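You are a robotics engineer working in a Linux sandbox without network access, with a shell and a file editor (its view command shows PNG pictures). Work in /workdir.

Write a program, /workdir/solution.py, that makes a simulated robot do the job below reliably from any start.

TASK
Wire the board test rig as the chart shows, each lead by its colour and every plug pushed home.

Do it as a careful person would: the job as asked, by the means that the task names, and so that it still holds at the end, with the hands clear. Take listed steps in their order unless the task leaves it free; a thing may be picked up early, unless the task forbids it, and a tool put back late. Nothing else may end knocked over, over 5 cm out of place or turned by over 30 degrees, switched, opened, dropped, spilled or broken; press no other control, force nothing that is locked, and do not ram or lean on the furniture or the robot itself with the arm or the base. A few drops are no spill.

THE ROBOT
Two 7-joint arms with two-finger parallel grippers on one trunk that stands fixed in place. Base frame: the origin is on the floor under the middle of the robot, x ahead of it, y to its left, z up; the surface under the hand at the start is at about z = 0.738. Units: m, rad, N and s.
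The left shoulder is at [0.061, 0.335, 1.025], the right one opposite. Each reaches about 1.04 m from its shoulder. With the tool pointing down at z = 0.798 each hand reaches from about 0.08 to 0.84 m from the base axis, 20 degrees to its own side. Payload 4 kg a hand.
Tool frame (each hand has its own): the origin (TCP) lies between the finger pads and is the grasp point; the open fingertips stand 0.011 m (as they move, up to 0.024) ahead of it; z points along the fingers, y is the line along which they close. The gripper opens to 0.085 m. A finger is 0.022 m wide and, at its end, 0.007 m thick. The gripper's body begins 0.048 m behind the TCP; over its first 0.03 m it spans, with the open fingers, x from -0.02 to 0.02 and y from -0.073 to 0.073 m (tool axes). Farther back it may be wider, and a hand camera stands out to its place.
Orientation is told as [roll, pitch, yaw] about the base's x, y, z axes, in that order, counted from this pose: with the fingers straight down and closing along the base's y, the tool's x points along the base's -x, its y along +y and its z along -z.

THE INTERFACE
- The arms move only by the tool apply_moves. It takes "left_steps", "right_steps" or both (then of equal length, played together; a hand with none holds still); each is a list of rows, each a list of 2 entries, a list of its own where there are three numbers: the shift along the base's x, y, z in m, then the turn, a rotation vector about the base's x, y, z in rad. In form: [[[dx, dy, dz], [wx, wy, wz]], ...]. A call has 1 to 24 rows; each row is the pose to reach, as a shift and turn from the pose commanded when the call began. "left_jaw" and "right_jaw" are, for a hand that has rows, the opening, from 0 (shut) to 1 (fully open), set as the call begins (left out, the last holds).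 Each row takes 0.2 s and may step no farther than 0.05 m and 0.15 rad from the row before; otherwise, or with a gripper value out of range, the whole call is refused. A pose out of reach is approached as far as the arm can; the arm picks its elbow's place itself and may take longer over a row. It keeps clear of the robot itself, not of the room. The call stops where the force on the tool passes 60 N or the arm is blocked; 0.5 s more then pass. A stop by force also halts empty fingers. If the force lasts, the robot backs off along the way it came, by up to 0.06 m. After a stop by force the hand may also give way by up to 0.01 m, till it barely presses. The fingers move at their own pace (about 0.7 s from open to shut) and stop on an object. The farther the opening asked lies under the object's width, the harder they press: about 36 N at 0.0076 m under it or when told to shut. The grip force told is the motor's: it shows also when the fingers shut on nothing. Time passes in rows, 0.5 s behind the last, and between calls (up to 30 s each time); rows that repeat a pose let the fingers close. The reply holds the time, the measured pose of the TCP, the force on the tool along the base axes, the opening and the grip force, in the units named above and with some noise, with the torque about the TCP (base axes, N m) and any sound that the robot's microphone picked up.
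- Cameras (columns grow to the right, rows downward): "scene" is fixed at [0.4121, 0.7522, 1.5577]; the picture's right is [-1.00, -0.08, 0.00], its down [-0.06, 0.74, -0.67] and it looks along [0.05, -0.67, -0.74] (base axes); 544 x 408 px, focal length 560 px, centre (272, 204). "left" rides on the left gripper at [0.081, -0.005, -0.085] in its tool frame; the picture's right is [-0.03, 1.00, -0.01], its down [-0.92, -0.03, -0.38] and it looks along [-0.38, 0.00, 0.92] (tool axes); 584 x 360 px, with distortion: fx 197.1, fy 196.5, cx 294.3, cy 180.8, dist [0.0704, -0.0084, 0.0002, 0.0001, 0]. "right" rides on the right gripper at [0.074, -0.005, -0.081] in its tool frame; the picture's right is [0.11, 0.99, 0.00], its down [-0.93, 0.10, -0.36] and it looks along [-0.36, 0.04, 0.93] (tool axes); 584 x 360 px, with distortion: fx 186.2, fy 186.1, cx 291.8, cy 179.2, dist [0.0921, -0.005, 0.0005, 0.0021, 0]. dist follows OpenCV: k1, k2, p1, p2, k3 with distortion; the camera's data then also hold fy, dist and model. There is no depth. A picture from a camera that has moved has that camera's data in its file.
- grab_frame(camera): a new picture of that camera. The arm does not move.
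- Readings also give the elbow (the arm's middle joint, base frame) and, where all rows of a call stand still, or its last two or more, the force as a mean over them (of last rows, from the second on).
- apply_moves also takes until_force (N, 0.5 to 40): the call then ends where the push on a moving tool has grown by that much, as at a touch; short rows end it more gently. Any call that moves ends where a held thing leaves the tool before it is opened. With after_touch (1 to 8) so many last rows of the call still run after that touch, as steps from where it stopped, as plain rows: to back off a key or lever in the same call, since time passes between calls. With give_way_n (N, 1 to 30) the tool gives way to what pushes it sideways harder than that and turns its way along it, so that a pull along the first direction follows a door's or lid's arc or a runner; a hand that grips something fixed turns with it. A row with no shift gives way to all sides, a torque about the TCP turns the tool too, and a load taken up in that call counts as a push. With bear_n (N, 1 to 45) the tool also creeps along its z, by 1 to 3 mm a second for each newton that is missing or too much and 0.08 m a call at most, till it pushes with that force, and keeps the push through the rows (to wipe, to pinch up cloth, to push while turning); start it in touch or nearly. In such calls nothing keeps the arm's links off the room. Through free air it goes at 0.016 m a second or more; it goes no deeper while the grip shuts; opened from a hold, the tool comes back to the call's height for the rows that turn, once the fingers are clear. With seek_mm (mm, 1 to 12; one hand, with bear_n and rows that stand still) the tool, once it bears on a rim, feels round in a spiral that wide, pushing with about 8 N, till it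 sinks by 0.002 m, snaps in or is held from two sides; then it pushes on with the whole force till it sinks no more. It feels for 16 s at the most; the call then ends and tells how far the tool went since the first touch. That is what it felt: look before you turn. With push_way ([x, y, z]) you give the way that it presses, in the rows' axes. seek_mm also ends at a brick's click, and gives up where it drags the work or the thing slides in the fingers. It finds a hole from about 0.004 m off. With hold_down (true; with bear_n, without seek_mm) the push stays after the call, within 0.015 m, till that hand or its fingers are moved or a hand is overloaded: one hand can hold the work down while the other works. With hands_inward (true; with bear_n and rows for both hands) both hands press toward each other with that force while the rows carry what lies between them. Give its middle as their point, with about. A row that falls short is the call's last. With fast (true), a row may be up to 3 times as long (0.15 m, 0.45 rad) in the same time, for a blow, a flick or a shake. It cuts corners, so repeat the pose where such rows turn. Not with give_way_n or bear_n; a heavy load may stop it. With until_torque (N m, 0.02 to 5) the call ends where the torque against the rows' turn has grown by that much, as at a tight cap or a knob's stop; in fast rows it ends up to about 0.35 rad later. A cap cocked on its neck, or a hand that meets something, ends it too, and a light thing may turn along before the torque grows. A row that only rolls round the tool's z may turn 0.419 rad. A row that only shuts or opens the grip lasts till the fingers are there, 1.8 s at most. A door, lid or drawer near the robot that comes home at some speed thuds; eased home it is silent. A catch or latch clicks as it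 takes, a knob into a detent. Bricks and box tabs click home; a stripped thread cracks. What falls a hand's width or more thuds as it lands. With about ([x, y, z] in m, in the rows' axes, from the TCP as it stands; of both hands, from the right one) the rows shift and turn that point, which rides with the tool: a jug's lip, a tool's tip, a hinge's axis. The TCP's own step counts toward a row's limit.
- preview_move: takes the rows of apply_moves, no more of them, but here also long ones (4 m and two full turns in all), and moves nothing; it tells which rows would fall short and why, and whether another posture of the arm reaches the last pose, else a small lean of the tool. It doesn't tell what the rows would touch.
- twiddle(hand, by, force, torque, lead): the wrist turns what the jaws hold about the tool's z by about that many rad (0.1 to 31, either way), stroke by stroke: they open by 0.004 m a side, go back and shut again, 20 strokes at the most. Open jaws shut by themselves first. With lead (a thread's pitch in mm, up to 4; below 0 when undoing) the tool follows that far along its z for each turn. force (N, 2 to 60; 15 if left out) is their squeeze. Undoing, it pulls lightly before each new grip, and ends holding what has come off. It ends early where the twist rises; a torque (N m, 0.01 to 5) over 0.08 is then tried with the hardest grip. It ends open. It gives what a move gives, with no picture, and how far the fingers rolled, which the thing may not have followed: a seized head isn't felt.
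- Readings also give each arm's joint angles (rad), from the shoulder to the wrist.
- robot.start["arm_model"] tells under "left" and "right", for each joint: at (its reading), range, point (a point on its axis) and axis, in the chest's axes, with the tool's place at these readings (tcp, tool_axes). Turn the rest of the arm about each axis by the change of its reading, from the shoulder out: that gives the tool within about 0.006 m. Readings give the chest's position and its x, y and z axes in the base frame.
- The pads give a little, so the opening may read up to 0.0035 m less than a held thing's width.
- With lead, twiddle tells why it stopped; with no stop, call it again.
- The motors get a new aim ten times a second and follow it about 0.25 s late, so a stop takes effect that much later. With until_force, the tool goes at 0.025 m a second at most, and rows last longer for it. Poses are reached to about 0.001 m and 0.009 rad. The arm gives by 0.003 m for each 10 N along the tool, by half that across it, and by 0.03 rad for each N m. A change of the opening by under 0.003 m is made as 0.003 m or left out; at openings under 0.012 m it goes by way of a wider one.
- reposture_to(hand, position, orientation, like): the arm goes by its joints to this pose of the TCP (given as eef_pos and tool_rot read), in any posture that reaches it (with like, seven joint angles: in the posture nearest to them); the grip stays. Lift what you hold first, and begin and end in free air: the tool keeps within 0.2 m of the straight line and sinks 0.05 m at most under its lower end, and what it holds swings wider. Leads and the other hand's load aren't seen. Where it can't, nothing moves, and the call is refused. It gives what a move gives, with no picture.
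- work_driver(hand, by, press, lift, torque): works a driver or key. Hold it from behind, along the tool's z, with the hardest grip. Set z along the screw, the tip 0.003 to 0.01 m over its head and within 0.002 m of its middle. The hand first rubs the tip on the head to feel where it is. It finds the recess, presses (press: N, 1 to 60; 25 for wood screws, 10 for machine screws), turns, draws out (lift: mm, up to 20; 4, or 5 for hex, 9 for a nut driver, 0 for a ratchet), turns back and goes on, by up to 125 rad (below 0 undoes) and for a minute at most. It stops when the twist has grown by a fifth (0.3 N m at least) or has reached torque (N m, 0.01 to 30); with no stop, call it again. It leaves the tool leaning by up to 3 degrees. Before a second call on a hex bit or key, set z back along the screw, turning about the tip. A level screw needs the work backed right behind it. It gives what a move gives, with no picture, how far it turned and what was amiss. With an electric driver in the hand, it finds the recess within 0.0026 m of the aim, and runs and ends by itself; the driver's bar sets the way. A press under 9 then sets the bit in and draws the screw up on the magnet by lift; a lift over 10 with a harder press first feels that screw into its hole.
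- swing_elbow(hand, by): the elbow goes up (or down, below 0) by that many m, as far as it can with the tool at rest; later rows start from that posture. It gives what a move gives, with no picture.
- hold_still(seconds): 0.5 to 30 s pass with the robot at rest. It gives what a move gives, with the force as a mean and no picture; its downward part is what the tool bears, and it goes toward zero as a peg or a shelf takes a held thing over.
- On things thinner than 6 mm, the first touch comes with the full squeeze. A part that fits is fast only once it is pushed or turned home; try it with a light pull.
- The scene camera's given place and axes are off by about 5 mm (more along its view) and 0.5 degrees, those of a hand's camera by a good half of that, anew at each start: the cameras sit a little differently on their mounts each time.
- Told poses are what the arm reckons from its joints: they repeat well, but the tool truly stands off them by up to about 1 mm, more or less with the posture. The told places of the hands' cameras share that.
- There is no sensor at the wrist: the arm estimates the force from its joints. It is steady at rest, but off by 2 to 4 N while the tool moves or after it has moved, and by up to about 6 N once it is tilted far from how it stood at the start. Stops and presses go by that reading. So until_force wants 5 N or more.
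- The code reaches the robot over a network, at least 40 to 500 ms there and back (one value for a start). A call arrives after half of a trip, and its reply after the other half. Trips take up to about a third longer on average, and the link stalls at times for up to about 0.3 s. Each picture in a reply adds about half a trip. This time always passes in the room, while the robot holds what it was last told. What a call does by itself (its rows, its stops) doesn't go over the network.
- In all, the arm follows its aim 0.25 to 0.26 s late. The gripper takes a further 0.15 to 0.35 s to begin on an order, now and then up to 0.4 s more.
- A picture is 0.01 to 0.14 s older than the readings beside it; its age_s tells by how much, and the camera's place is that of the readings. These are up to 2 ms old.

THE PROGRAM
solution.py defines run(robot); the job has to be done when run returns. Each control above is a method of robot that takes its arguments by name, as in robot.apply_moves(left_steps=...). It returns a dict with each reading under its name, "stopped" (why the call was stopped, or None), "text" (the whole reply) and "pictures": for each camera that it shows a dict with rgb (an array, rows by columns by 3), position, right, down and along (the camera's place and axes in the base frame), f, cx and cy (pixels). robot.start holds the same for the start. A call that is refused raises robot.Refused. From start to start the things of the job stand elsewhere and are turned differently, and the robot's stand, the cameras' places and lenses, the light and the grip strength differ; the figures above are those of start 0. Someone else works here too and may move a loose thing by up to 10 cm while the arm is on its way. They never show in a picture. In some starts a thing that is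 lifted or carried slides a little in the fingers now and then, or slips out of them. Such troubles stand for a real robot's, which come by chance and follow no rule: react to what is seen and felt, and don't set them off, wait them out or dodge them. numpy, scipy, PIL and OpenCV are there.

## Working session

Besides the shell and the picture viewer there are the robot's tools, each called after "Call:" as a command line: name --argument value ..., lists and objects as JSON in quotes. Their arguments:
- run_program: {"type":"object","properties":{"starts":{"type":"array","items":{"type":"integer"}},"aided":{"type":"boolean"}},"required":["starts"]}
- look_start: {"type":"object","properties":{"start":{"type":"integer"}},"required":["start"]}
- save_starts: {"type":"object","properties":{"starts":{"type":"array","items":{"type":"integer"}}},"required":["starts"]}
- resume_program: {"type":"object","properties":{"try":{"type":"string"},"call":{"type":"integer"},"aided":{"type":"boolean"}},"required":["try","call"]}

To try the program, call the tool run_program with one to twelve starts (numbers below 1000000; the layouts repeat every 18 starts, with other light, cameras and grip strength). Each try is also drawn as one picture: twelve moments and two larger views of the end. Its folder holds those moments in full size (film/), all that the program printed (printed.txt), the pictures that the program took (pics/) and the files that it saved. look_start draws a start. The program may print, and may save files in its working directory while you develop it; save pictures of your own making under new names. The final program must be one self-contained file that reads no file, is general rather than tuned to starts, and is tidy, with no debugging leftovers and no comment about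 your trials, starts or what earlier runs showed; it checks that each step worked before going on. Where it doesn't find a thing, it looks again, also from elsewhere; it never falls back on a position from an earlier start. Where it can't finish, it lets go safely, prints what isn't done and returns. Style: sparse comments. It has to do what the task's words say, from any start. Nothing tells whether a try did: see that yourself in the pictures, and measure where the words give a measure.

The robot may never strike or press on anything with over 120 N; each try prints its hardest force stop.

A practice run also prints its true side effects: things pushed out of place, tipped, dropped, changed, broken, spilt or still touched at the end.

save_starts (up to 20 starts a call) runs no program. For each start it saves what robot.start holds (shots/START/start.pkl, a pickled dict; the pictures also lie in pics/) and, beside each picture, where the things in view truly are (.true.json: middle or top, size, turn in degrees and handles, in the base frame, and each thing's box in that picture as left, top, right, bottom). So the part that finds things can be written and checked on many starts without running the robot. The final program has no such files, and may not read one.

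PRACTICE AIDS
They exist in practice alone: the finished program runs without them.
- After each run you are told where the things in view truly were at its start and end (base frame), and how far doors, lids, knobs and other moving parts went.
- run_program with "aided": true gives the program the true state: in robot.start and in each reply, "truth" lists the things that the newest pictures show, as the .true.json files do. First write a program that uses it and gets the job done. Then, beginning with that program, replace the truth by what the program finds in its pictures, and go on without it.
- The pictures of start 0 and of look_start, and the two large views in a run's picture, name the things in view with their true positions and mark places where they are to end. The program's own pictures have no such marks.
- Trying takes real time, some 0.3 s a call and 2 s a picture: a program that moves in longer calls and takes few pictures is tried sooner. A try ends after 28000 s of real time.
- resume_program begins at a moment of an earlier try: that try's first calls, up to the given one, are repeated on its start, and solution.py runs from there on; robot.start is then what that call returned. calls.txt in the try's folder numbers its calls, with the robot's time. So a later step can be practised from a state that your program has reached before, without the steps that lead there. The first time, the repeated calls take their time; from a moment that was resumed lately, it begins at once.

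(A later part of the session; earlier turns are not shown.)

```bash
cd /workdir && cat src/g_hands.py
```

```text
from f_survey import *

HANG = 0.37  # from a held plug down to the tip of the lead's loose end
PINCH = 0.0085  # how much of a plug's body the picking hand holds
LIGHT_PULL, FIRM_PULL = 7, 16  # N; the rig has to be held against the firm one
LEANS = (0, 0.22, 0.44)  # of the hand against a plug that it pushes; leaning, it reaches farther
FIRM_PUSH = {"bear_n": 45, "give_way_n": 2}
DRAW = 0.7  # the slope at which a cord is drawn from under the board

# A plug in a hand: the front of its body in the tool's axes, and the tool's pitch at which its pin points down.
Hold = namedtuple("Hold", "hand kind nose lean")


def pinched(hand, kind):
    """Held from above by the front of its body, the pin on the camera's side."""
    clearance = -0.0004 if kind is CORD else 0.0007
    return Hold(hand, kind, np.array([PINCH - FINGER_HALF, 0, FINGER_END - kind.height / 2 + clearance]), -np.pi / 2)


def held_lengthwise(hand, kind, lean):
    """Held from behind by the rest of its body."""
    out = PINCH + 0.002 + FINGER_HALF * np.sin(lean)
    return Hold(hand, kind, np.array([-out * np.sin(lean), 0, FINGER_END + out * np.cos(lean)]), lean)


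def nose_of(plug):
    return plug.centre + plug.axis * plug.kind.body / 2


def at_height(point, z):
    return np.array([point[0], point[1], z])


def both_ways(yaw, goal):
    turn = wrap(goal - yaw)
    return yaw + turn, yaw + turn - np.copysign(2 * np.pi, turn)


def withdrawn(aim):
    return shifted(aim, aim_axes(aim) @ [0.01, 0, -0.1])


def offering(hold, point, yaw):
    """The aim that holds a plug out from the side, its rear tipped toward the robot so that the cord droops that way."""
    return aim_at(point, hold.nose, yaw, -1.4, 0.6 * SIDES[hold.hand])


def taking(hold, point, offer):
    """The way in to a plug that is held out; closing across the other hand's grip sets the plug straight."""
    ahead, over, beyond = aim_axes(offer).T
    over = over * np.sign(over[2])
    yaw, pitch, roll = angles_of(np.column_stack([over, np.cross(ahead, over), ahead]), np.pi)
    at = aim_at(point, hold.nose, yaw, pitch + hold.lean, roll)
    above = shifted(at, 0.06 * over - 0.04 * ahead)
    return shifted(above, 0.06 * beyond + 0.015 * UP), above, shifted(at, -0.012 * ahead), at


class Hands:
    """Picks plugs off the bench, passes them from hand to hand and pushes them home."""

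    def __init__(self, body):
        self.body, self.room, self.hold, self.seated = body, body.room, None, {}

    def check_hold(self, hold):
        """A flat plug that lay askew may be held across its corners."""
        width, kind = self.body.width(hold.hand), hold.kind
        if not kind.width - (0.0028 if kind is CORD else 0.0013) < width < kind.width + (0.0026 if kind.width > kind.height else 0.0013):
            raise Trouble("the %s hand doesn't hold it as it should" % hold.hand)

    def holding(self):
        return self.hold is not None and self.body.width(self.hold.hand) > 0.0005

    def draws(self, hold, plug, grip):
        """(cost, aims) that draw the cord out along the plug, if it may run under the rig's board."""
        rig, line = self.room.rig, nose_of(plug) - np.outer(np.linspace(0, 0.2, 21), plug.axis)
        near = line[self.room.from_board(line) < np.linspace(0.015, 0.05, 21)]
        if not len(near):
            return []
        outward, found = rig.axes[:, 1] * np.sign(rig.local(plug.centre)[1]), []
        for cost, way in ((0, plug.axis + outward), (0.2, outward), (0.4, plug.axis)):
            yaw, slope = both_ways(grip[3], heading(way) + np.pi)[0], unit(way) * np.cos(DRAW) + UP * np.sin(DRAW)
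            found.append((cost, [aim_at(near[0] + length * slope, hold.nose, yaw, DRAW)
                                 for length in (max(np.linalg.norm(line[0] - near[0]), 0.08), 0.36)]))
        return found

    def meets(self, giver, anchor):
        """(cost, place) for passing a plug on, best first: so high that its lead hangs free, or near the lead's other end."""
        rig, found = self.room.rig, []
        handy = np.array([self.body.arms[giver].shoulder[0] + 0.47, rig.centre[1], 0])
        for ahead, aside in product((0, -0.08, 0.08), (0, -0.05, 0.05, -0.1, 0.1, 0.15)):
            by = np.array([ahead, SIDES[giver] * aside, 0])
            place = rig.centre + by + (HANG + 0.03) * UP if anchor is None else anchor + by + [0.05, -0.05 * SIDES[giver], 0.19]
            found.append((2 * np.linalg.norm((place - handy)[:2]) + 40 * (anchor is not None) * by @ by, place))
        return sorted(found, key=lambda meet: meet[0])

    def lifts(self, hold, start, anchor=None, draws=()):
        """Costs and paths up, till the lead hangs free or toward its other end's socket, and on to the other hand."""
        rig, up, found = self.room.rig, raised(start, 0.06), []
        if anchor is None:
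            aside = np.copysign(0.29, rig.local(start[:3])[1])
            tops = [rig.centre + self.room.bench.axes @ [x, aside, HANG] for x in (0.02, -0.06, -0.13)]
        else:
            tops = [at_height(anchor + share * (start[:3] - anchor), rig.top + 0.16) for share in (0.6, 0.3)]
        meet = self.meets(hold.hand, anchor)[0][1]
        meets = list(product((meet, meet - [0, 0.05 * SIDES[hold.hand], 0]), (0, -0.5, 0.5)))
        for (i, top), yaw, pitch in product(enumerate(tops), both_ways(start[3], GIVING_YAW[hold.hand]), (0, -0.4, -0.8)):
            high, offers = aim_at(top, hold.nose, yaw, pitch), [offering(hold, place, yaw + turn) for place, turn in meets]
            for (cost, aims), offer in product([*draws, (2 * bool(draws), [up, (2 * up + high) / 3])], offers):
                found.append((cost + 0.05 * i, [raised(start, 0.03), *aims, high, offer, withdrawn(offer)]))
        return zip(*found)

    def ways_up(self, anchor, hold, plug, grip):
        return self.lifts(hold, grip, anchor, self.draws(hold, plug, grip) if anchor is None else [])

    def ways_aside(self, shifts, hold, cord, grip):
        return zip(*[(cost, [raised(grip, 0.035), shifted(grip, by + 0.035 * UP), shifted(grip, by + 0.003 * UP)]) for cost, by in shifts])

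    def ways_off(self, hold, cord, grip):
        return zip(*[(back, [raised(grip, 0.12), shifted(grip, [-back, 0, HANG])]) for back in (0, 0.06, 0.12)])

    def close_view(self, hand, plug, ways):
        """Looks straight down on a plug, if the hand can take it and go on by one of the ways."""
        body, hold = self.body, pinched(hand, plug.kind)
        grip = aim_at(nose_of(plug), hold.nose, heading(plug.axis) + np.pi)
        view = aim_at(nose_of(plug) + 0.14 * UP, body.eyes[hand], grip[3])
        if self.room.from_board(view[:3]) < 0.06:
            view[2] = max(view[2], self.room.rig.top + 0.07)
        costs, paths = ways(hold, plug, grip)
        plans = body.plan(hand, [[view, raised(grip, view[2] - grip[2]), grip, *path] for path in paths], costs)
        if not plans:
            return None
        body.start_best(plans, jaw=0.025)
        return (RigGround if plug.centre[2] > self.room.rig.top else Ground)(body.look(hand), self.room)

    def pinch(self, hand, plug, opening, ways):
        """Takes a plug or a cord that lies on the bench; tells the aim of the grip and the best way on."""
        body, hold, now = self.body, pinched(hand, plug.kind), self.body.aims[hand]
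        grip = aim_at(nose_of(plug), hold.nose, both_ways(now[3], heading(plug.axis) + np.pi)[0])
        above = raised(grip, now[2] - grip[2])
        costs, paths = ways(hold, plug, grip)
        path = paths[body.choose(hand, [[above, grip, *path] for path in paths], np.array(costs))]
        body.travel(hand, above, raised(grip, 0.022), jaw=opening, step=0.03)
        body.travel(hand, grip, step=0.005)
        if body.force(hand)[2] > 16:
            raise Trouble("a finger came down on something")
        body.grip(hand, 0)
        kind = min([CORD] if plug.kind is CORD else kinds_of(plug.colour), key=lambda kind: abs(kind.width - body.width(hand)))
        pos, axes = body.pose(hand)
        nose = (nose_of(plug) + (kind.height - plug.kind.height) / 2 * UP - pos) @ axes
        hold = hold._replace(kind=kind, nose=nose * [1, 0, 1])
        self.check_hold(hold)
        self.hold = hold
        return grip, path

    def pick(self, hand, plug, opening, anchor):
        grip, lift = self.pinch(hand, plug, opening, partial(self.ways_up, anchor))
        if anchor is not None:
            self.body.travel(hand, *lift[:4], step=0.03)
        elif not self.pull(LIGHT_PULL, *lift[:4]):
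            self.free_lead(grip)

    def drag(self, hand, cord, opening, shifts):
        """Moves a cord by the best of these (cost, shift) pairs; tells the shift."""
        grip, path = self.pinch(hand, cord, opening, partial(self.ways_aside, shifts))
        self.body.travel(hand, *path, step=0.015)
        self.let_go(hand)
        return (path[-1] - grip)[:3]

    def lift_off(self, hand, cord, opening):
        """Lifts a lead off the rig by its cord."""
        grip, path = self.pinch(hand, cord, opening, self.ways_off)
        if not self.pull(LIGHT_PULL, *path):
            self.body.move(hand, raised(grip, 0.02), step=0.015)
            self.let_go(hand)
            raise Trouble("it is caught on the rig")

    def pull(self, force, *aims):
        """Lifts a lead on with care; tells whether it came along."""
        came = self.body.move(self.hold.hand, *aims, step=0.045, until_force=force) or not self.body.state["stopped"]
        self.check_hold(self.hold)
        return came

    def free_lead(self, grip):
        """Draws out a lead that is caught under the board while the other hand tilts the rig, or else lays its plug back."""
        body, hold, rig, back = self.body, self.hold, self.room.rig, (raised(grip, 0.04), raised(grip, 0.013))
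        edge, outward = rig.world(np.clip(rig.local(grip[:3]), *BOARD_BOX)), rig.axes[:, 1] * SIDES[hold.hand]
        outs = [aim_at(edge + 0.27 * (np.cos(slope) * rot_z(turn) @ outward + np.sin(slope) * UP), hold.nose, grip[3], pitch)
                for slope, turn, pitch in product((0.5, 0.9), (0, -0.5, 0.5), (0.4, 0))]
        costs, lifts = self.lifts(hold, grip, None, [(0.05 * i, [back[0], out]) for i, out in enumerate(outs)])
        helper = other(hold.hand)
        try:
            body.travel(hold.hand, *back, step=0.015)
            with self.rig_held(helper, SIDES[hold.hand]) as gripped:
                lift, start = lifts[body.choose(hold.hand, [lift[:4] for lift in lifts], np.array(costs))], body.aims[helper]
                for tilt in np.array([-0.15, 0.15]) * (rot_z(start[3])[:, 0] @ rig.axes[:, 1]):
                    heave = [*0.003 * outward[:2], 0.022, 0, 0, tilt] if gripped else [0, 0, -0.018, 0, 0, 0]
                    body.move(helper, *np.linspace(body.aims[helper], start + heave, 8))
                    if self.pull(FIRM_PULL, *lift[:4]):
                        return
            raise Trouble("its cord is caught under the rig")
        except Trouble:
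            if self.holding():
                body.move(hold.hand, *back, step=0.015)
            self.let_go(hold.hand)
            raise

    @contextmanager
    def rig_held(self, hand, side):
        """Holds one end of the rig by the module that the fingers can span; tells whether they got round it."""
        body, rig = self.body, self.room.rig
        x0, x1 = np.divide(MODULES["adapter" if side > 0 else "ammeter"][0][:2], 1000)
        reaches = (0.157, 0.3), (0.157, 0.45), (0.14, 0.45), (0.14, 0.6), (0.125, 0.65)
        options = [(np.array([(x0 + x1) / 2, side * y, -0.018]), rig.yaw + np.pi + sign * side * np.pi / 2, sign * pitch)
                   for y, pitch in reaches for sign in (-1, 1)]
        grips = [aim_at(rig.world(place), OPEN_TIPS, yaw, pitch) for place, yaw, pitch in options]
        plans = body.plan(hand, [[raised(grip, 0.07), raised(grip, 0.025)] for grip in grips], 0.1 * np.arange(len(grips)))
        place, yaw, pitch = options[body.start_best(plans, jaw=FULL_OPENING).index]
        seen = self.room.follow_rig(body.look(hand)) or rig
        for play in (0, 0.0015, -0.0015, 0.003, -0.003):
            aim = aim_at(seen.world(place + [play, 0, 0]), OPEN_TIPS, yaw + seen.yaw - rig.yaw, pitch)
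            body.travel(hand, raised(aim, 0.03), step=0.02)
            if body.move(hand, aim, until_force=12) or body.aims[hand][2] < aim[2] + 0.007:
                body.grip(hand, 0)
                break
        start = body.aims[hand]
        try:
            yield x1 - x0 - 0.005 < body.width(hand) < FULL_OPENING - 0.0003
        finally:
            body.move(hand, [*body.pose(hand)[0][:2], *start[2:]], step=0.004)
            body.grip(hand, FULL_OPENING)
            body.shift(hand, 0.05 * UP, step=0.015)
            self.rise(hand)
            park(body, hand, rig.centre)

    def layings(self, hold, yaw, socket, place, poses):
        """Paths that set a lead's hanging end down, for (turn from the arm's line, pitch) poses of the hand."""
        inward, paths = unit(at_height(self.room.rig.socket(socket) - place, 0)), []
        yaw = both_ways(yaw, heading(self.body.arms[hold.hand].shoulder - place))[0]
        for turn, pitch in poses:
            top = (place - (0.04 + 0.03 * pitch) * rot_z(yaw + turn)[:, 0]
                   + (0.24 + 0.045 * pitch + hold.kind.body + hold.kind.pin) * UP)
            points = [top + 0.02 * inward + 0.12 * UP, top + 0.02 * (UP - inward), top + 0.08 * inward - 0.06 * UP]
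            paths.append([aim_at(point, hold.nose, yaw + turn, pitch + hold.lean) for point in points])
        return paths

    def lay_out(self, spots):
        """Sets the lead's hanging end down at one of the (cost, socket, place) spots; tells the place."""
        yaw, poses = self.body.aims[self.hold.hand][3], list(product((0, -0.6, 0.6, -1.3, 1.3), (0, 0.45, 0.85, 1.2)))
        paths = [path for _, socket, place in spots for path in self.layings(self.hold, yaw, socket, place, poses)]
        best = self.body.choose(self.hold.hand, paths, np.repeat([spot[0] for spot in spots], len(poses)))
        self.body.travel(self.hold.hand, paths[best][0], step=0.03, swinging=True)
        self.body.travel(self.hold.hand, *paths[best][1:])
        return spots[best // len(poses)][2]

    def socket_yaws(self, kind, yaw):
        """The yaws round the given one at which a hand can seat this kind of plug."""
        if kind not in USB_KINDS:
            return yaw + np.radians(np.arange(-120, 121, 30))
        slot = self.room.rig.yaw + np.pi / 2 * (kind.width < kind.height)
        return [turn for flip in (0, np.pi) for turn in both_ways(yaw, slot + flip) if abs(turn - yaw) < 4]

    def deliveries(self, hold, yaw, socket, slack):
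        """(cost, path) to the socket, such that the cord's slack comes down to one side; a straight arm pushes badly."""
        goal, found = self.room.rig.socket(socket), []
        tip, aside, low = goal + hold.kind.pin * UP, at_height(slack, 0), min(slack[2], 0.05)
        for turn in self.socket_yaws(hold.kind, yaw):
            home = aim_at(goal, hold.nose, turn, hold.lean)
            cost = 60 * max(0.035 - self.body.spare_reach(hold.hand, home), 0) - 0.4 * unit(aside) @ rot_z(turn)[:, 0]
            over = raised(home, hold.kind.pin + low)
            found += [(cost + 0.6 * (1 - share), [aim_at(tip + share * aside + slack[2] * UP, hold.nose, turn, hold.lean + 0.25),
                                                  shifted(over, share * aside), over, home]) for share in (1, 0.5, 0)]
        return found

    def hold_out(self, socket, slack, spot, anchor):
        """Holds the plug out where the other hand can take it and deliver it; gives that hand's plans and holds."""
        body, giving = self.body, self.hold
        taker, now = other(giving.hand), body.aims[giving.hand]
        holds = [held_lengthwise(taker, crosswise(giving.kind), lean) for lean in LEANS]
        facing = both_ways(now[3], GIVING_YAW[giving.hand])[0]
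        meets = list(product(self.meets(giving.hand, anchor), (0, -0.5, 0.5)))
        aims = [offering(giving, place, facing + turn) for (_, place), turn in meets]
        costs = np.array([cost + 0.2 * abs(turn) + body.ease(taker, taking(holds[0], place, aim)[0])
                          for ((cost, place), turn), aim in zip(meets, aims)])
        for limit in (3, 3.5, 4, 5, np.inf, np.inf):
            best = body.choose(giving.hand, [[aim, withdrawn(aim)] for aim in aims], costs)
            body.travel(giving.hand, aims[best])
            (pos, axes), options = body.pose(giving.hand), []
            for hold in holds:
                way = taking(hold, pos + axes @ giving.nose, aims[best])
                yaw = way[0][3]
                detours = [[]] if spot is None else self.layings(hold, yaw, socket, spot, [(-0.6, 0.45), (0.6, 0.45), (0, 1.2)])
                options += [(hold, cost + 2 * hold.lean, [*way, *detour, *path])
                            for detour in detours for cost, path in self.deliveries(hold, yaw, socket, slack)]
            plans = body.plan(taker, [option[2] for option in options], [option[1] for option in options], rival=False)
            if any(plan.cost < limit for plan in plans):
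                return plans, [option[0] for option in options]
            costs += np.exp(-np.linalg.norm((aims - aims[best]) / [0.1, 0.1, 0.1, 1, 1, 1], axis=1))
        raise Trouble("the hands find no place to pass the plug")

    def hand_over(self, socket, slack, spot=None, anchor=None):
        """The other hand takes the plug from behind, so that it can push along it."""
        body, giver, taker = self.body, self.hold.hand, other(self.hold.hand)
        plans, holds = self.hold_out(socket, slack, spot, anchor)
        plan = body.start_best(plans, jaw=0.044)
        self.check_hold(self.hold)
        aside, above, behind, at = plan.path[:4]
        body.travel(taker, above, (above + 3 * behind) / 4, behind, (behind + at) / 2, at, step=0.02)
        body.grip(taker, 0)
        try:
            self.check_hold(holds[plan.index])
        except Trouble:
            body.grip(taker, 0.044)
            body.travel(taker, behind, above, aside, step=0.02)
            raise
        body.grip(giver, 0.03)
        self.hold = holds[plan.index]
        body.move(giver, withdrawn(body.aims[giver]), step=0.025)
        self.check_hold(self.hold)
        park(body, giver, max(plan.path, key=lambda aim: SIDES[giver] * aim[1])[:3], body.sweep(taker, plan.path[4:]))

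    def hover(self, socket, slack):
        """Brings the plug over its socket; tells the aim at which it will be home."""
        body, hold, rig = self.body, self.hold, None
        for height in (0.03, 0.1, 0.03, 0.14, 0.06):
            if rig is not self.room.rig:
                rig = self.room.rig
                costs, paths = zip(*self.deliveries(hold, body.aims[hold.hand][3], socket, slack))
                *path, home = paths[body.choose(hold.hand, paths, np.array(costs))]
            body.travel(hold.hand, *path, raised(home, hold.kind.pin + height))
            view, path = body.look(hold.hand), []
            ring, score = find_ring(view, rig, socket, 0.006)
            seen = self.room.follow_rig(view, 0.76 if score > 0.65 else 0.68)
            if rig is self.room.rig and (score > 0.65 or seen):
                return shifted(home, (ring if score > 0.65 else seen.socket(socket)) - rig.socket(socket))
        raise Trouble(socket + " doesn't show")

    def insert(self, socket, slack):
        body, hold, home = self.body, self.hold, self.hover(socket, slack)
        hand, mouth = hold.hand, raised(home, hold.kind.pin + 0.0005)
        self.seated[socket] = hold.kind, home[3], slack
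        seeks = (1.5, 3.5, 5) if hold.kind in USB_KINDS else (4, 6, 8)
        for stir, seek, force in zip((0, 0.016, 0.02), seeks, (28, 34, 40)):
            body.travel(hand, raised(mouth, 0.004), step=0.01)
            self.check_hold(hold)
            if stir:  # the pin pushes aside any cord that lies in the way
                spiral = [shifted(mouth, min(turn / 6, 1) * stir * rot_z(turn)[:, 0]) for turn in np.linspace(0, 12.5, 20)]
                body.travel(hand, *spiral, raised(mouth, 0.002))
            if self.push_home(home, {"bear_n": force, "seek_mm": seek}, FIRM_PUSH):
                return
            body.move(hand, raised(body.aims[hand], mouth[2] + 0.012 - body.aims[hand][2]), step=0.004)
            body.resync(hand)
        raise Trouble("the plug didn't go into " + socket)

    def push_home(self, home, *pushes):
        """Pushes in these ways, unless the pin stays on the rim; tells whether the plug snapped in."""
        body, hand, seated = self.body, self.hold.hand, self.count_seated()
        for options in pushes:
            body.move(hand, *[body.aims[hand]] * 7, push_way=[0, 0, -1], **options)
            sunk = -body.state.get("the %s tool went since the first touch" % hand, [0, 0, 0])[2]
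            on_rim = sunk < 0.0005 and body.pose(hand)[0][2] > home[2] + self.hold.kind.pin - 0.001
            body.unload(hand)
            if self.count_seated() > seated or on_rim:
                break
        return self.count_seated() > seated

    def count_seated(self):
        """Each plug snaps as it goes home and pops as it comes out."""
        return self.body.heard.count("snap") - self.body.heard.count("pop")

    def regrip(self, socket, onward=()):
        """Grips a plug where it was seated; tells the aims at these further (height, tilt) pairs, or None if it isn't there."""
        body, (kind, yaw, _), goal = self.body, self.seated[socket], self.room.rig.socket(socket)
        hand, colour = body.nearest(goal), self.room.filled.pop(socket)
        options = [(held_lengthwise(hand, kind, lean), turn) for lean in LEANS for turn in self.socket_yaws(kind, yaw)]
        paths = [[aim_at(goal + height * UP, hold.nose, turn, hold.lean + tilt) for height, tilt in ((0.1, 0), (0, 0), *onward)]
                 for hold, turn in options]
        try:
            park(body, other(hand), goal)
            plan = body.start_best(body.plan(hand, paths, [abs(turn - yaw) + 2 * hold.lean for hold, turn in options]), jaw=kind.width + 0.012)
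            seen = self.room.follow_rig(body.look(hand)) or self.room.rig
            home, *rest = [shifted(aim, seen.socket(socket) - goal) for aim in plan.path[1:]]
            body.move(hand, home, until_force=15)
            body.grip(hand, 0)
        finally:
            self.room.filled[socket] = colour
        if abs(body.width(hand) - kind.width - 0.001) > 0.0025:
            return self.let_go(hand)
        self.hold = options[plan.index][0]
        return rest

    def unplug(self, socket):
        """Pulls a plug out again and lifts its lead clear."""
        body, aims = self.body, self.regrip(socket, [(0.03, 0), (HANG - 0.05, 0.5)])
        if aims is None:
            raise Trouble("the plug in %s can't be gripped" % socket)
        hand, seated = self.hold.hand, self.count_seated()
        body.move(hand, *aims[:1] * 10, step=0.003)
        if self.count_seated() == seated:
            body.relax(hand)
            self.leave_plug(socket)
            raise Trouble("the plug in %s doesn't come out" % socket)
        del self.room.filled[socket]
        if not self.pull(LIGHT_PULL, aims[1]):
            raise Trouble("the lead is caught")

    def rise(self, hand):
        """Goes up, and back where the arm would be too short."""
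        body = self.body
        aim = raised(body.aims[hand], max(self.room.rig.top + 0.15 - body.aims[hand][2], 0))
        back = unit(at_height(body.arms[hand].shoulder - aim[:3], 0))
        body.move(hand, shifted(aim, 1.2 * max(0.025 - body.spare_reach(hand, aim), 0) * back), step=0.025)
        body.resync(hand)

    def let_go(self, hand):
        self.hold = None
        self.body.grip(hand, self.body.width(hand) + 0.012)
        self.rise(hand)

    def leave_plug(self, socket):
        """Draws the fingers sideways off a seated plug, away from its cord, and up; another way where they catch."""
        body, hand, self.hold = self.body, self.hold.hand, None
        start, slack = body.aims[hand], self.seated[socket][2]
        away = rot_z(start[3])[:, 0] * -np.copysign(0.02, rot_z(start[3])[:, 0] @ slack)
        body.grip(hand, body.width(hand) + 0.011)
        for way in (away, -away, 1.3 * away):
            aside = shifted(start, way + 0.002 * UP)
            body.move(hand, start, aside, raised(aside, 0.008), step=0.008)
            if body.move(hand, raised(aside, 0.07), until_force=7) or not body.state["stopped"]:
                break
            body.move(hand, aside, step=0.012)
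        self.rise(hand)

    def put_down(self, lines, height):
        """Comes down from this height along one of the (cost, first place, last place) lines and lets go."""
        hold, rig = self.hold, self.room.rig
        self.rise(hold.hand)
        now, paths, costs = self.body.aims[hold.hand], [], []
        pitches = (0, -0.3) if hold.lean < 0 else (1.0, 0.7)
        for (cost, first, last), turn, pitch in product(lines, (0, -0.7, 0.7, -1.5, 1.5, -2.3, 2.3), pitches):
            low = 0.009 + hold.kind.pin * np.cos(pitch - hold.lean)
            points = [at_height(first, rig.table + height), at_height(last, rig.table + low + 0.03), at_height(last, rig.table + low)]
            paths.append([aim_at(point, hold.nose, now[3] + turn, pitch) for point in points])
            costs.append(cost)
        high, *down = paths[self.body.choose(hold.hand, paths, np.array(costs))]
        self.body.travel(hold.hand, high, step=0.03, swinging=True)
        self.body.travel(hold.hand, *down, step=0.03)
        self.let_go(hold.hand)
```

```bash
cd /workdir && cat src/e_plugs.py
```

```text
from d_motion import *

# Lengths of body and pin, width and height as it lies, and the pin's width (m).
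Kind = namedtuple("Kind", "name body pin width height pin_width")
BANANA = Kind("banana", 0.026, 0.017, 0.0096, 0.0096, 0.004)
BARREL = Kind("barrel", 0.026, 0.010, 0.0100, 0.0100, 0.0055)
USB_KINDS = [Kind("wide", 0.024, 0.009, 0.016, 0.0085, 0.012), Kind("wide", 0.024, 0.009, 0.0085, 0.016, 0.0045),
             Kind("slim", 0.022, 0.0065, 0.012, 0.0065, 0.0083), Kind("slim", 0.022, 0.0065, 0.0065, 0.012, 0.0025)]
CORD = Kind("cord", 0.0, 0.0, 0.0034, 0.0034, 0.0)
# The leads' log colours against the bench's wood, less the part that goes with the colour of the regulator's pale top.
TINTS = {"white": (0.23, -0.01, -0.01), "grey": (-0.08, -0.04, -0.09), "black": (-0.74, -0.02, -0.03), "red": (-0.45, 0.72, 0.37),
         "yellow": (-0.16, 0.11, 0.84), "green": (-0.43, -0.58, 0.07), "blue": (-0.35, -0.29, -0.6)}
TINT_WEIGHTS = np.float32([1, 3, 2])

# The middle of the body, the direction of the pin, and how well it matched.
Plug = namedtuple("Plug", "colour kind centre axis score")


def kinds_of(colour):
    return {"grey": [BARREL], "white": USB_KINDS}.get(colour, [BANANA])


def look_alikes(colour):
    return ["white", "grey"] if colour in ("white", "grey") else [colour]


def crosswise(kind):
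    """The same plug, turned a quarter round its pin."""
    return USB_KINDS[USB_KINDS.index(kind) ^ 1] if kind in USB_KINDS else kind


def disc(radius):
    return cv2.getStructuringElement(cv2.MORPH_ELLIPSE, (2 * radius + 1, 2 * radius + 1))


class Ground:
    """What a picture shows of the bench's top, as contrast against the bare wood."""

    def __init__(self, view, room):
        self.view, self.table, rig, rays = view, room.rig.table, room.rig, view.all_rays()
        self.tints = {colour: (0.7 * room.pale + tint) * TINT_WEIGHTS for colour, tint in TINTS.items()}
        points, height = view.on_plane(rays, rig.table), view.pos[2] - rig.table
        chart = np.array([[0, -CHART_WIDTH / 2, 0], [CHART_DEPTH, CHART_WIDTH / 2, 0.02]])
        self.valid = (view.past_fingers(rays) & past_rig(view, rig, rays) & (room.on_bench(points) > 0.004)
                      & ~hits_box(room.chart, chart, view.pos, rays, 0.01)
                      & (np.linalg.norm(points - view.pos, axis=-1) < min(0.5, 2.2 * height)))
        colour = log_colour(view.rgb)
        smooth = cv2.blur(colour, (3, 3))
        wood = np.median(smooth[self.valid], 0) if self.valid.any() else 0
        coloured = self.valid & (np.linalg.norm((smooth - wood) * [0, 3, 2], axis=-1) > 0.6)
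        radius = round(0.016 * view.f[0] / height)
        self.bulky = cv2.dilate(cv2.erode(coloured.astype(np.float32), disc(radius)), disc(2 * radius))
        self.valid &= self.bulky == 0
        for weights, limit, size in (((0.4, 3, 2), 0.55, 41), (TINT_WEIGHTS, 0.33, 21)):
            odd = ~self.valid | (np.linalg.norm((smooth - wood) * np.float32(weights), axis=-1) > limit)
            bare = (1 - cv2.dilate(odd.astype(np.float32), disc(2)))[..., None]
            wood = (spread(smooth * bare, size) + 0.01 * wood) / (spread(bare, size)[..., None] + 0.01)
        self.contrast = (colour - wood) * TINT_WEIGHTS * self.valid[..., None]

    def sample(self, points):
        contrast, seen = self.view.sample(points, self.contrast)
        seen &= self.view.sample(points, self.valid.astype(np.float32))[0] > 0.99
        return contrast * seen[..., None], seen


class RigGround(Ground):
    """What has come to lie on the rig's top, in the tints that it would have on the bench."""

    def __init__(self, view, room):
        super().__init__(view, room)
        rig, top, rays = room.follow_rig(view) or room.rig, room.rig_top, view.all_rays()
        cells = np.float32(rig.local(view.on_plane(rays, rig.top))[..., 1::-1] * 1000 + [170, 100]).clip(-9, 999)
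        bare, low, high, known = [cv2.remap(image, cells, None, cv2.INTER_LINEAR) for image in
                                  (top.image, cv2.erode(top.image, disc(2)), cv2.dilate(top.image, disc(2)), np.float32(top.known))]
        self.table, self.valid, colour = rig.top, view.past_fingers(rays) & (known > 0.99), log_colour(view.rgb)
        colour -= np.median((colour - bare)[self.valid], 0) if self.valid.any() else 0
        same = np.float32(self.valid & (np.linalg.norm((colour - bare) * TINT_WEIGHTS, axis=-1) < 0.35))
        colour -= spread((colour - bare) * same[..., None], 21) / (spread(same, 21)[..., None] + 0.01)
        wood = np.median(top.image[124:194, 104:224], (0, 1)) - room.pale
        change, tints = (colour - colour.clip(low, high)) * TINT_WEIGHTS, np.float32(list(self.tints.values()))
        shares = np.array([share_of(change, tint + (wood - bare) * TINT_WEIGHTS) for tint in tints])
        nearest = np.linalg.norm((colour - wood) * TINT_WEIGHTS - tints[:, None, None], axis=-1) + 9 * (shares < 0.35)
        self.contrast = np.where(shares.max(0)[..., None] < 0.35, 0.5 * change, tints[nearest.argmin(0)]) * self.valid[..., None]


def spread(image, size):
    return cv2.blur(cv2.blur(image, (size, size)), (size, size))


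def share_of(contrast, tint):
    """How much of each pixel has this tint."""
    tint = np.float32(tint)
    size = np.linalg.norm(tint, axis=-1).clip(0.2)
    part = (contrast * tint).sum(-1) / size ** 2
    stray = np.linalg.norm(contrast - part[..., None] * tint, axis=-1) / (0.25 + 0.45 * size * part.clip(0, 1))
    return (part.clip(0, 1.5) * np.exp(-stray ** 4)).astype(np.float32)


def outline(kind, along, across, slant=(0.0, 0.0)):
    """A plug's picture and the weight of each place in it, seen at a slant along and across it."""
    def ramp(x):
        return np.clip(0.5 + x / 0.002, 0, 1)

    boxy = kind.width != kind.height
    half = kind.width / 2 if not boxy else (kind.width * np.cos(slant[1]) + kind.height * abs(np.sin(slant[1]))) / 2
    across = np.abs(across)
    bulge = kind.height / 2 * abs(np.tan(slant[0])) * (1 if boxy else np.sqrt(np.clip(1 - (across / half) ** 2, 0, 1)))
    behind, ahead = -along - kind.body / 2, along - kind.body / 2
    body = ramp(half - across) * ramp(bulge - np.maximum(ahead, behind))
    tail = (along < 0) * ramp(0.0017 + 0.0012 * ramp(0.008 - behind) - across)
    pin = (along > 0) * ramp(kind.pin - ahead) * ramp(kind.pin_width / 2 - across)
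    weight = (across < half + 0.003) & (behind < 0.013) & (ahead < kind.pin + 0.004)
    weight &= (across < 0.006) | (np.maximum(behind, ahead) < 0.006)
    return np.maximum.reduce([body, tail, 0.2 * pin]).astype(np.float32), weight.astype(np.float32)


def likeness(image, shape, weight):
    """Correlation of a picture with a shape at every place; faint patterns count for little."""
    weight = weight / weight.sum()
    shape = shape - (shape * weight).sum()
    mean, square = cv2.filter2D(image, -1, weight), cv2.filter2D(image ** 2, -1, weight)
    return cv2.filter2D(image, -1, shape * weight) / np.sqrt((square - mean ** 2 + 0.01) * (shape ** 2 * weight).sum())


def heading(axis):
    return np.arctan2(axis[1], axis[0])


def spot_plugs(ground, colour):
    """Rough places of this colour's plugs in one picture."""
    step, found = 0.0015, []
    grid = plane_grid(np.array([*ground.view.pos[:2], ground.table + 0.005]), 0.36, 0.36, step)
    share = share_of(ground.sample(grid)[0], ground.tints[colour])
    thick = cv2.GaussianBlur(cv2.erode(share, disc(1)), (0, 0), 2.5) - cv2.blur(share, (21, 21))
    peaks = np.argwhere((thick == cv2.dilate(thick, disc(4))) & (thick > 0.06))
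    offsets = np.mgrid[-24:25, -24:25].transpose(1, 2, 0) * step
    turns_tried = np.radians(np.arange(0, 360, 10.0))
    shapes = [(kind, turn, outline(kind, *(offsets @ rot_z(turn)[:2, :2]).transpose(2, 0, 1)))
              for kind in kinds_of(colour)[:3] for turn in turns_tried if len(peaks)]
    for i, j in sorted(peaks, key=lambda at: -thick[tuple(at)])[:7]:
        patch = cv2.getRectSubPix(share, (65, 65), (float(j), float(i)))
        scores = np.array([likeness(patch, *shape)[24:41, 24:41] for _, _, shape in shapes])
        for _ in range(2):
            k, a, b = np.unravel_index(scores.argmax(), scores.shape)
            kind, turn, _ = shapes[k]
            if scores[k, a, b] > 0.45:
                found.append(Plug(colour, kind, grid[i, j] + [(a - 8) * step, (b - 8) * step, 0], rot_z(turn)[:, 0], scores[k, a, b]))
            scores[:, np.abs((np.mgrid[:17, :17].transpose(1, 2, 0) - [a, b]) @ rot_z(turn)[:2, 1]) < 5] = 0
    return found


def match_plug(ground, plug, reach):
    """The plug moved and turned across the line of sight to where it matches the picture best."""
    step, ray = 0.0006, unit(plug.centre - ground.view.pos)
    across = unit(np.cross(ray, plug.axis))
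    slant = np.arcsin(np.clip([ray @ plug.axis, across[2]], -0.8, 0.8))
    a, b = np.mgrid[-60:61, -24:25] * step
    shape, weight = outline(plug.kind, a, b, slant)
    core = ground.sample(plug.centre + a[46:75, 21:28, None] * plug.axis + b[46:75, 21:28, None] * across)[0]
    tint, usual = np.median(core, (0, 1)) + 1e-6, ground.tints[plug.colour]
    n = round(reach / step)
    a, b = np.mgrid[-60 - n:61 + n, -24 - n:25 + n] * step
    turns_tried, results = np.linspace(-0.15, 0.15, 7), []
    for turn in turns_tried:
        u, v = np.array([[np.cos(turn), np.sin(turn)], [-np.sin(turn), np.cos(turn)]]) @ [plug.axis, across]
        share = share_of(ground.sample(plug.centre + a[..., None] * u + b[..., None] * v)[0], tint)
        at, score = peak(likeness(share, shape, weight)[60:-60, 24:-24])
        results.append((score, plug.centre + (at - n) * step @ [u, v]))
    scores = np.array([score for score, _ in results])
    k = scores.argmax()
    turn = turns_tried[k]
    if 0 < k < 6 and scores[k - 1:k + 2].min() > 0:
        turn += 0.025 * (scores[k - 1] - scores[k + 1]) / min(scores[k - 1] - 2 * scores[k] + scores[k + 1], -1e-9)
    hue = np.arccos(np.clip(unit(tint) @ unit(usual), -1, 1))
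    depth = np.log(np.linalg.norm(tint) / np.linalg.norm(usual))
    return plug._replace(centre=results[k][1], axis=plug.axis * np.cos(turn) + across * np.sin(turn),
                         score=scores[k] - 0.6 * hue ** 2 - 0.35 * depth ** 2)


def laid_flat(ground, plug):
    """The plug put back on the bench along the line of sight."""
    rays = plug.centre + np.outer([-0.01, 0.01], plug.axis) - ground.view.pos
    ends = ground.view.on_plane(rays, ground.table + plug.kind.height / 2)
    return plug._replace(centre=ends.mean(0), axis=unit(ends[1] - ends[0]))


def overlap(a, b):
    gap = b.centre - a.centre
    return abs(gap @ a.axis) < 0.02 and abs(np.cross(a.axis, gap)[2]) < 0.007


def refit(ground, plug, reach, colours):
    """The best match near a plug, of any of these colours and their kinds, either way round."""
    tries = [laid_flat(ground, plug._replace(colour=colour, kind=kind, axis=sign * plug.axis))
             for colour in colours for kind in kinds_of(colour) for sign in (1, -1)]
    return laid_flat(ground, max((match_plug(ground, one, reach) for one in tries), key=lambda one: one.score))


def clutter(ground, points, colours):
    """Which points of a grid are taken by things of these colours, and which are hidden."""
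    contrast, seen = ground.sample(points)
    return np.max([share_of(contrast, ground.tints[colour]) for colour in colours], 0) > 0.45, ~seen


def finger_room(ground, plug, doubt):
    """How crowded it is where the fingers come down beside a plug, with doubt for hidden parts, and their best opening."""
    options = []
    for play, cost in ((0.007, 0.0), (0.004, 0.02)):
        across = plug.kind.width / 2 + np.arange(0.0035, play + 0.008, 0.001)
        along = plug.kind.body / 2 + np.arange(-0.011, 0.016, 0.001)
        points = (plug.centre + along[:, None, None] * plug.axis
                  + np.concatenate([across, -across])[:, None] * np.cross(UP, plug.axis))
        taken, hidden = clutter(ground, points, ground.tints)
        taken |= np.linalg.norm(ground.sample(points)[0], axis=-1) > 0.3
        options.append((taken.mean() + doubt * hidden.mean() + cost, plug.kind.width + 2 * play))
    return min(options)


def find_plugs(ground, colours):
    """The plugs that lie on the bench in a picture, clearest first."""
    found = [refit(ground, rough, 0.005, look_alikes(colour)) for colour in colours for rough in spot_plugs(ground, colour)]
    kept = []
    for plug in sorted(found, key=lambda plug: -plug.score):
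        wanted = sum(known.colour == plug.colour for known in kept) < 2
        if wanted and plug.score > 0.63 and not any(overlap(known, plug) for known in kept):
            kept.append(plug)
    return [plug for plug in kept if plug.colour in colours]


def find_cords(ground, colour):
    """Places where a cord of this hue lies by itself."""
    grid = plane_grid(np.array([*ground.view.pos[:2], ground.table + CORD.height / 2]), 0.25, 0.25, 0.001)
    contrast, seen = ground.sample(grid)
    share, strength = share_of(contrast, ground.tints[colour]), np.linalg.norm(contrast, axis=-1) + ~seen
    turns_tried, scores = np.radians(np.arange(0, 180, 7.5)), []
    for turn in turns_tried:
        along, across, _ = np.abs(plane_grid(0, 0.025, 0.025, 0.001) @ rot_z(turn)).astype(np.float32).transpose(2, 0, 1)
        weight = np.float32((along < 0.018) & (across < 0.014))
        beside = weight * (across > 0.004)
        scores.append(likeness(share, np.exp(-(across / 0.0025) ** 2), weight) - cv2.filter2D(strength, -1, beside / beside.sum()))
    best, turn, found = np.max(scores, 0), turns_tried[np.argmax(scores, 0)], []
    for i, j in np.argwhere((best == cv2.dilate(best, disc(8))) & (best > 0.55)):
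        axis = rot_z(turn[i, j])[:, 0]
        tint = ground.sample(grid[i, j] + np.linspace(-0.015, 0.015, 20)[:, None, None] * axis)[0].mean((0, 1))
        if max(ground.tints, key=lambda name: tint @ unit(ground.tints[name])) in look_alikes(colour):
            found.append(Plug(colour, CORD, grid[i, j], axis, best[i, j]))
    return found


def pointed(cord, way):
    return cord._replace(axis=cord.axis * np.copysign(1, cord.axis @ way))


def free_piece(ground, cord, plugs):
    """The nearest place on a cord that has room for the fingers, clear of these plugs; None if there is none close by."""
    for piece in sorted(find_cords(ground, cord.colour), key=lambda piece: np.linalg.norm(piece.centre - cord.centre)):
        piece = pointed(piece, cord.axis)
        if (np.linalg.norm(piece.centre - cord.centre) < 0.035 and finger_room(ground, piece, 0.08)[0] < 0.065
                and all(np.linalg.norm(piece.centre - plug.centre) > 0.033 for plug in plugs)):
            return piece
    return None
```

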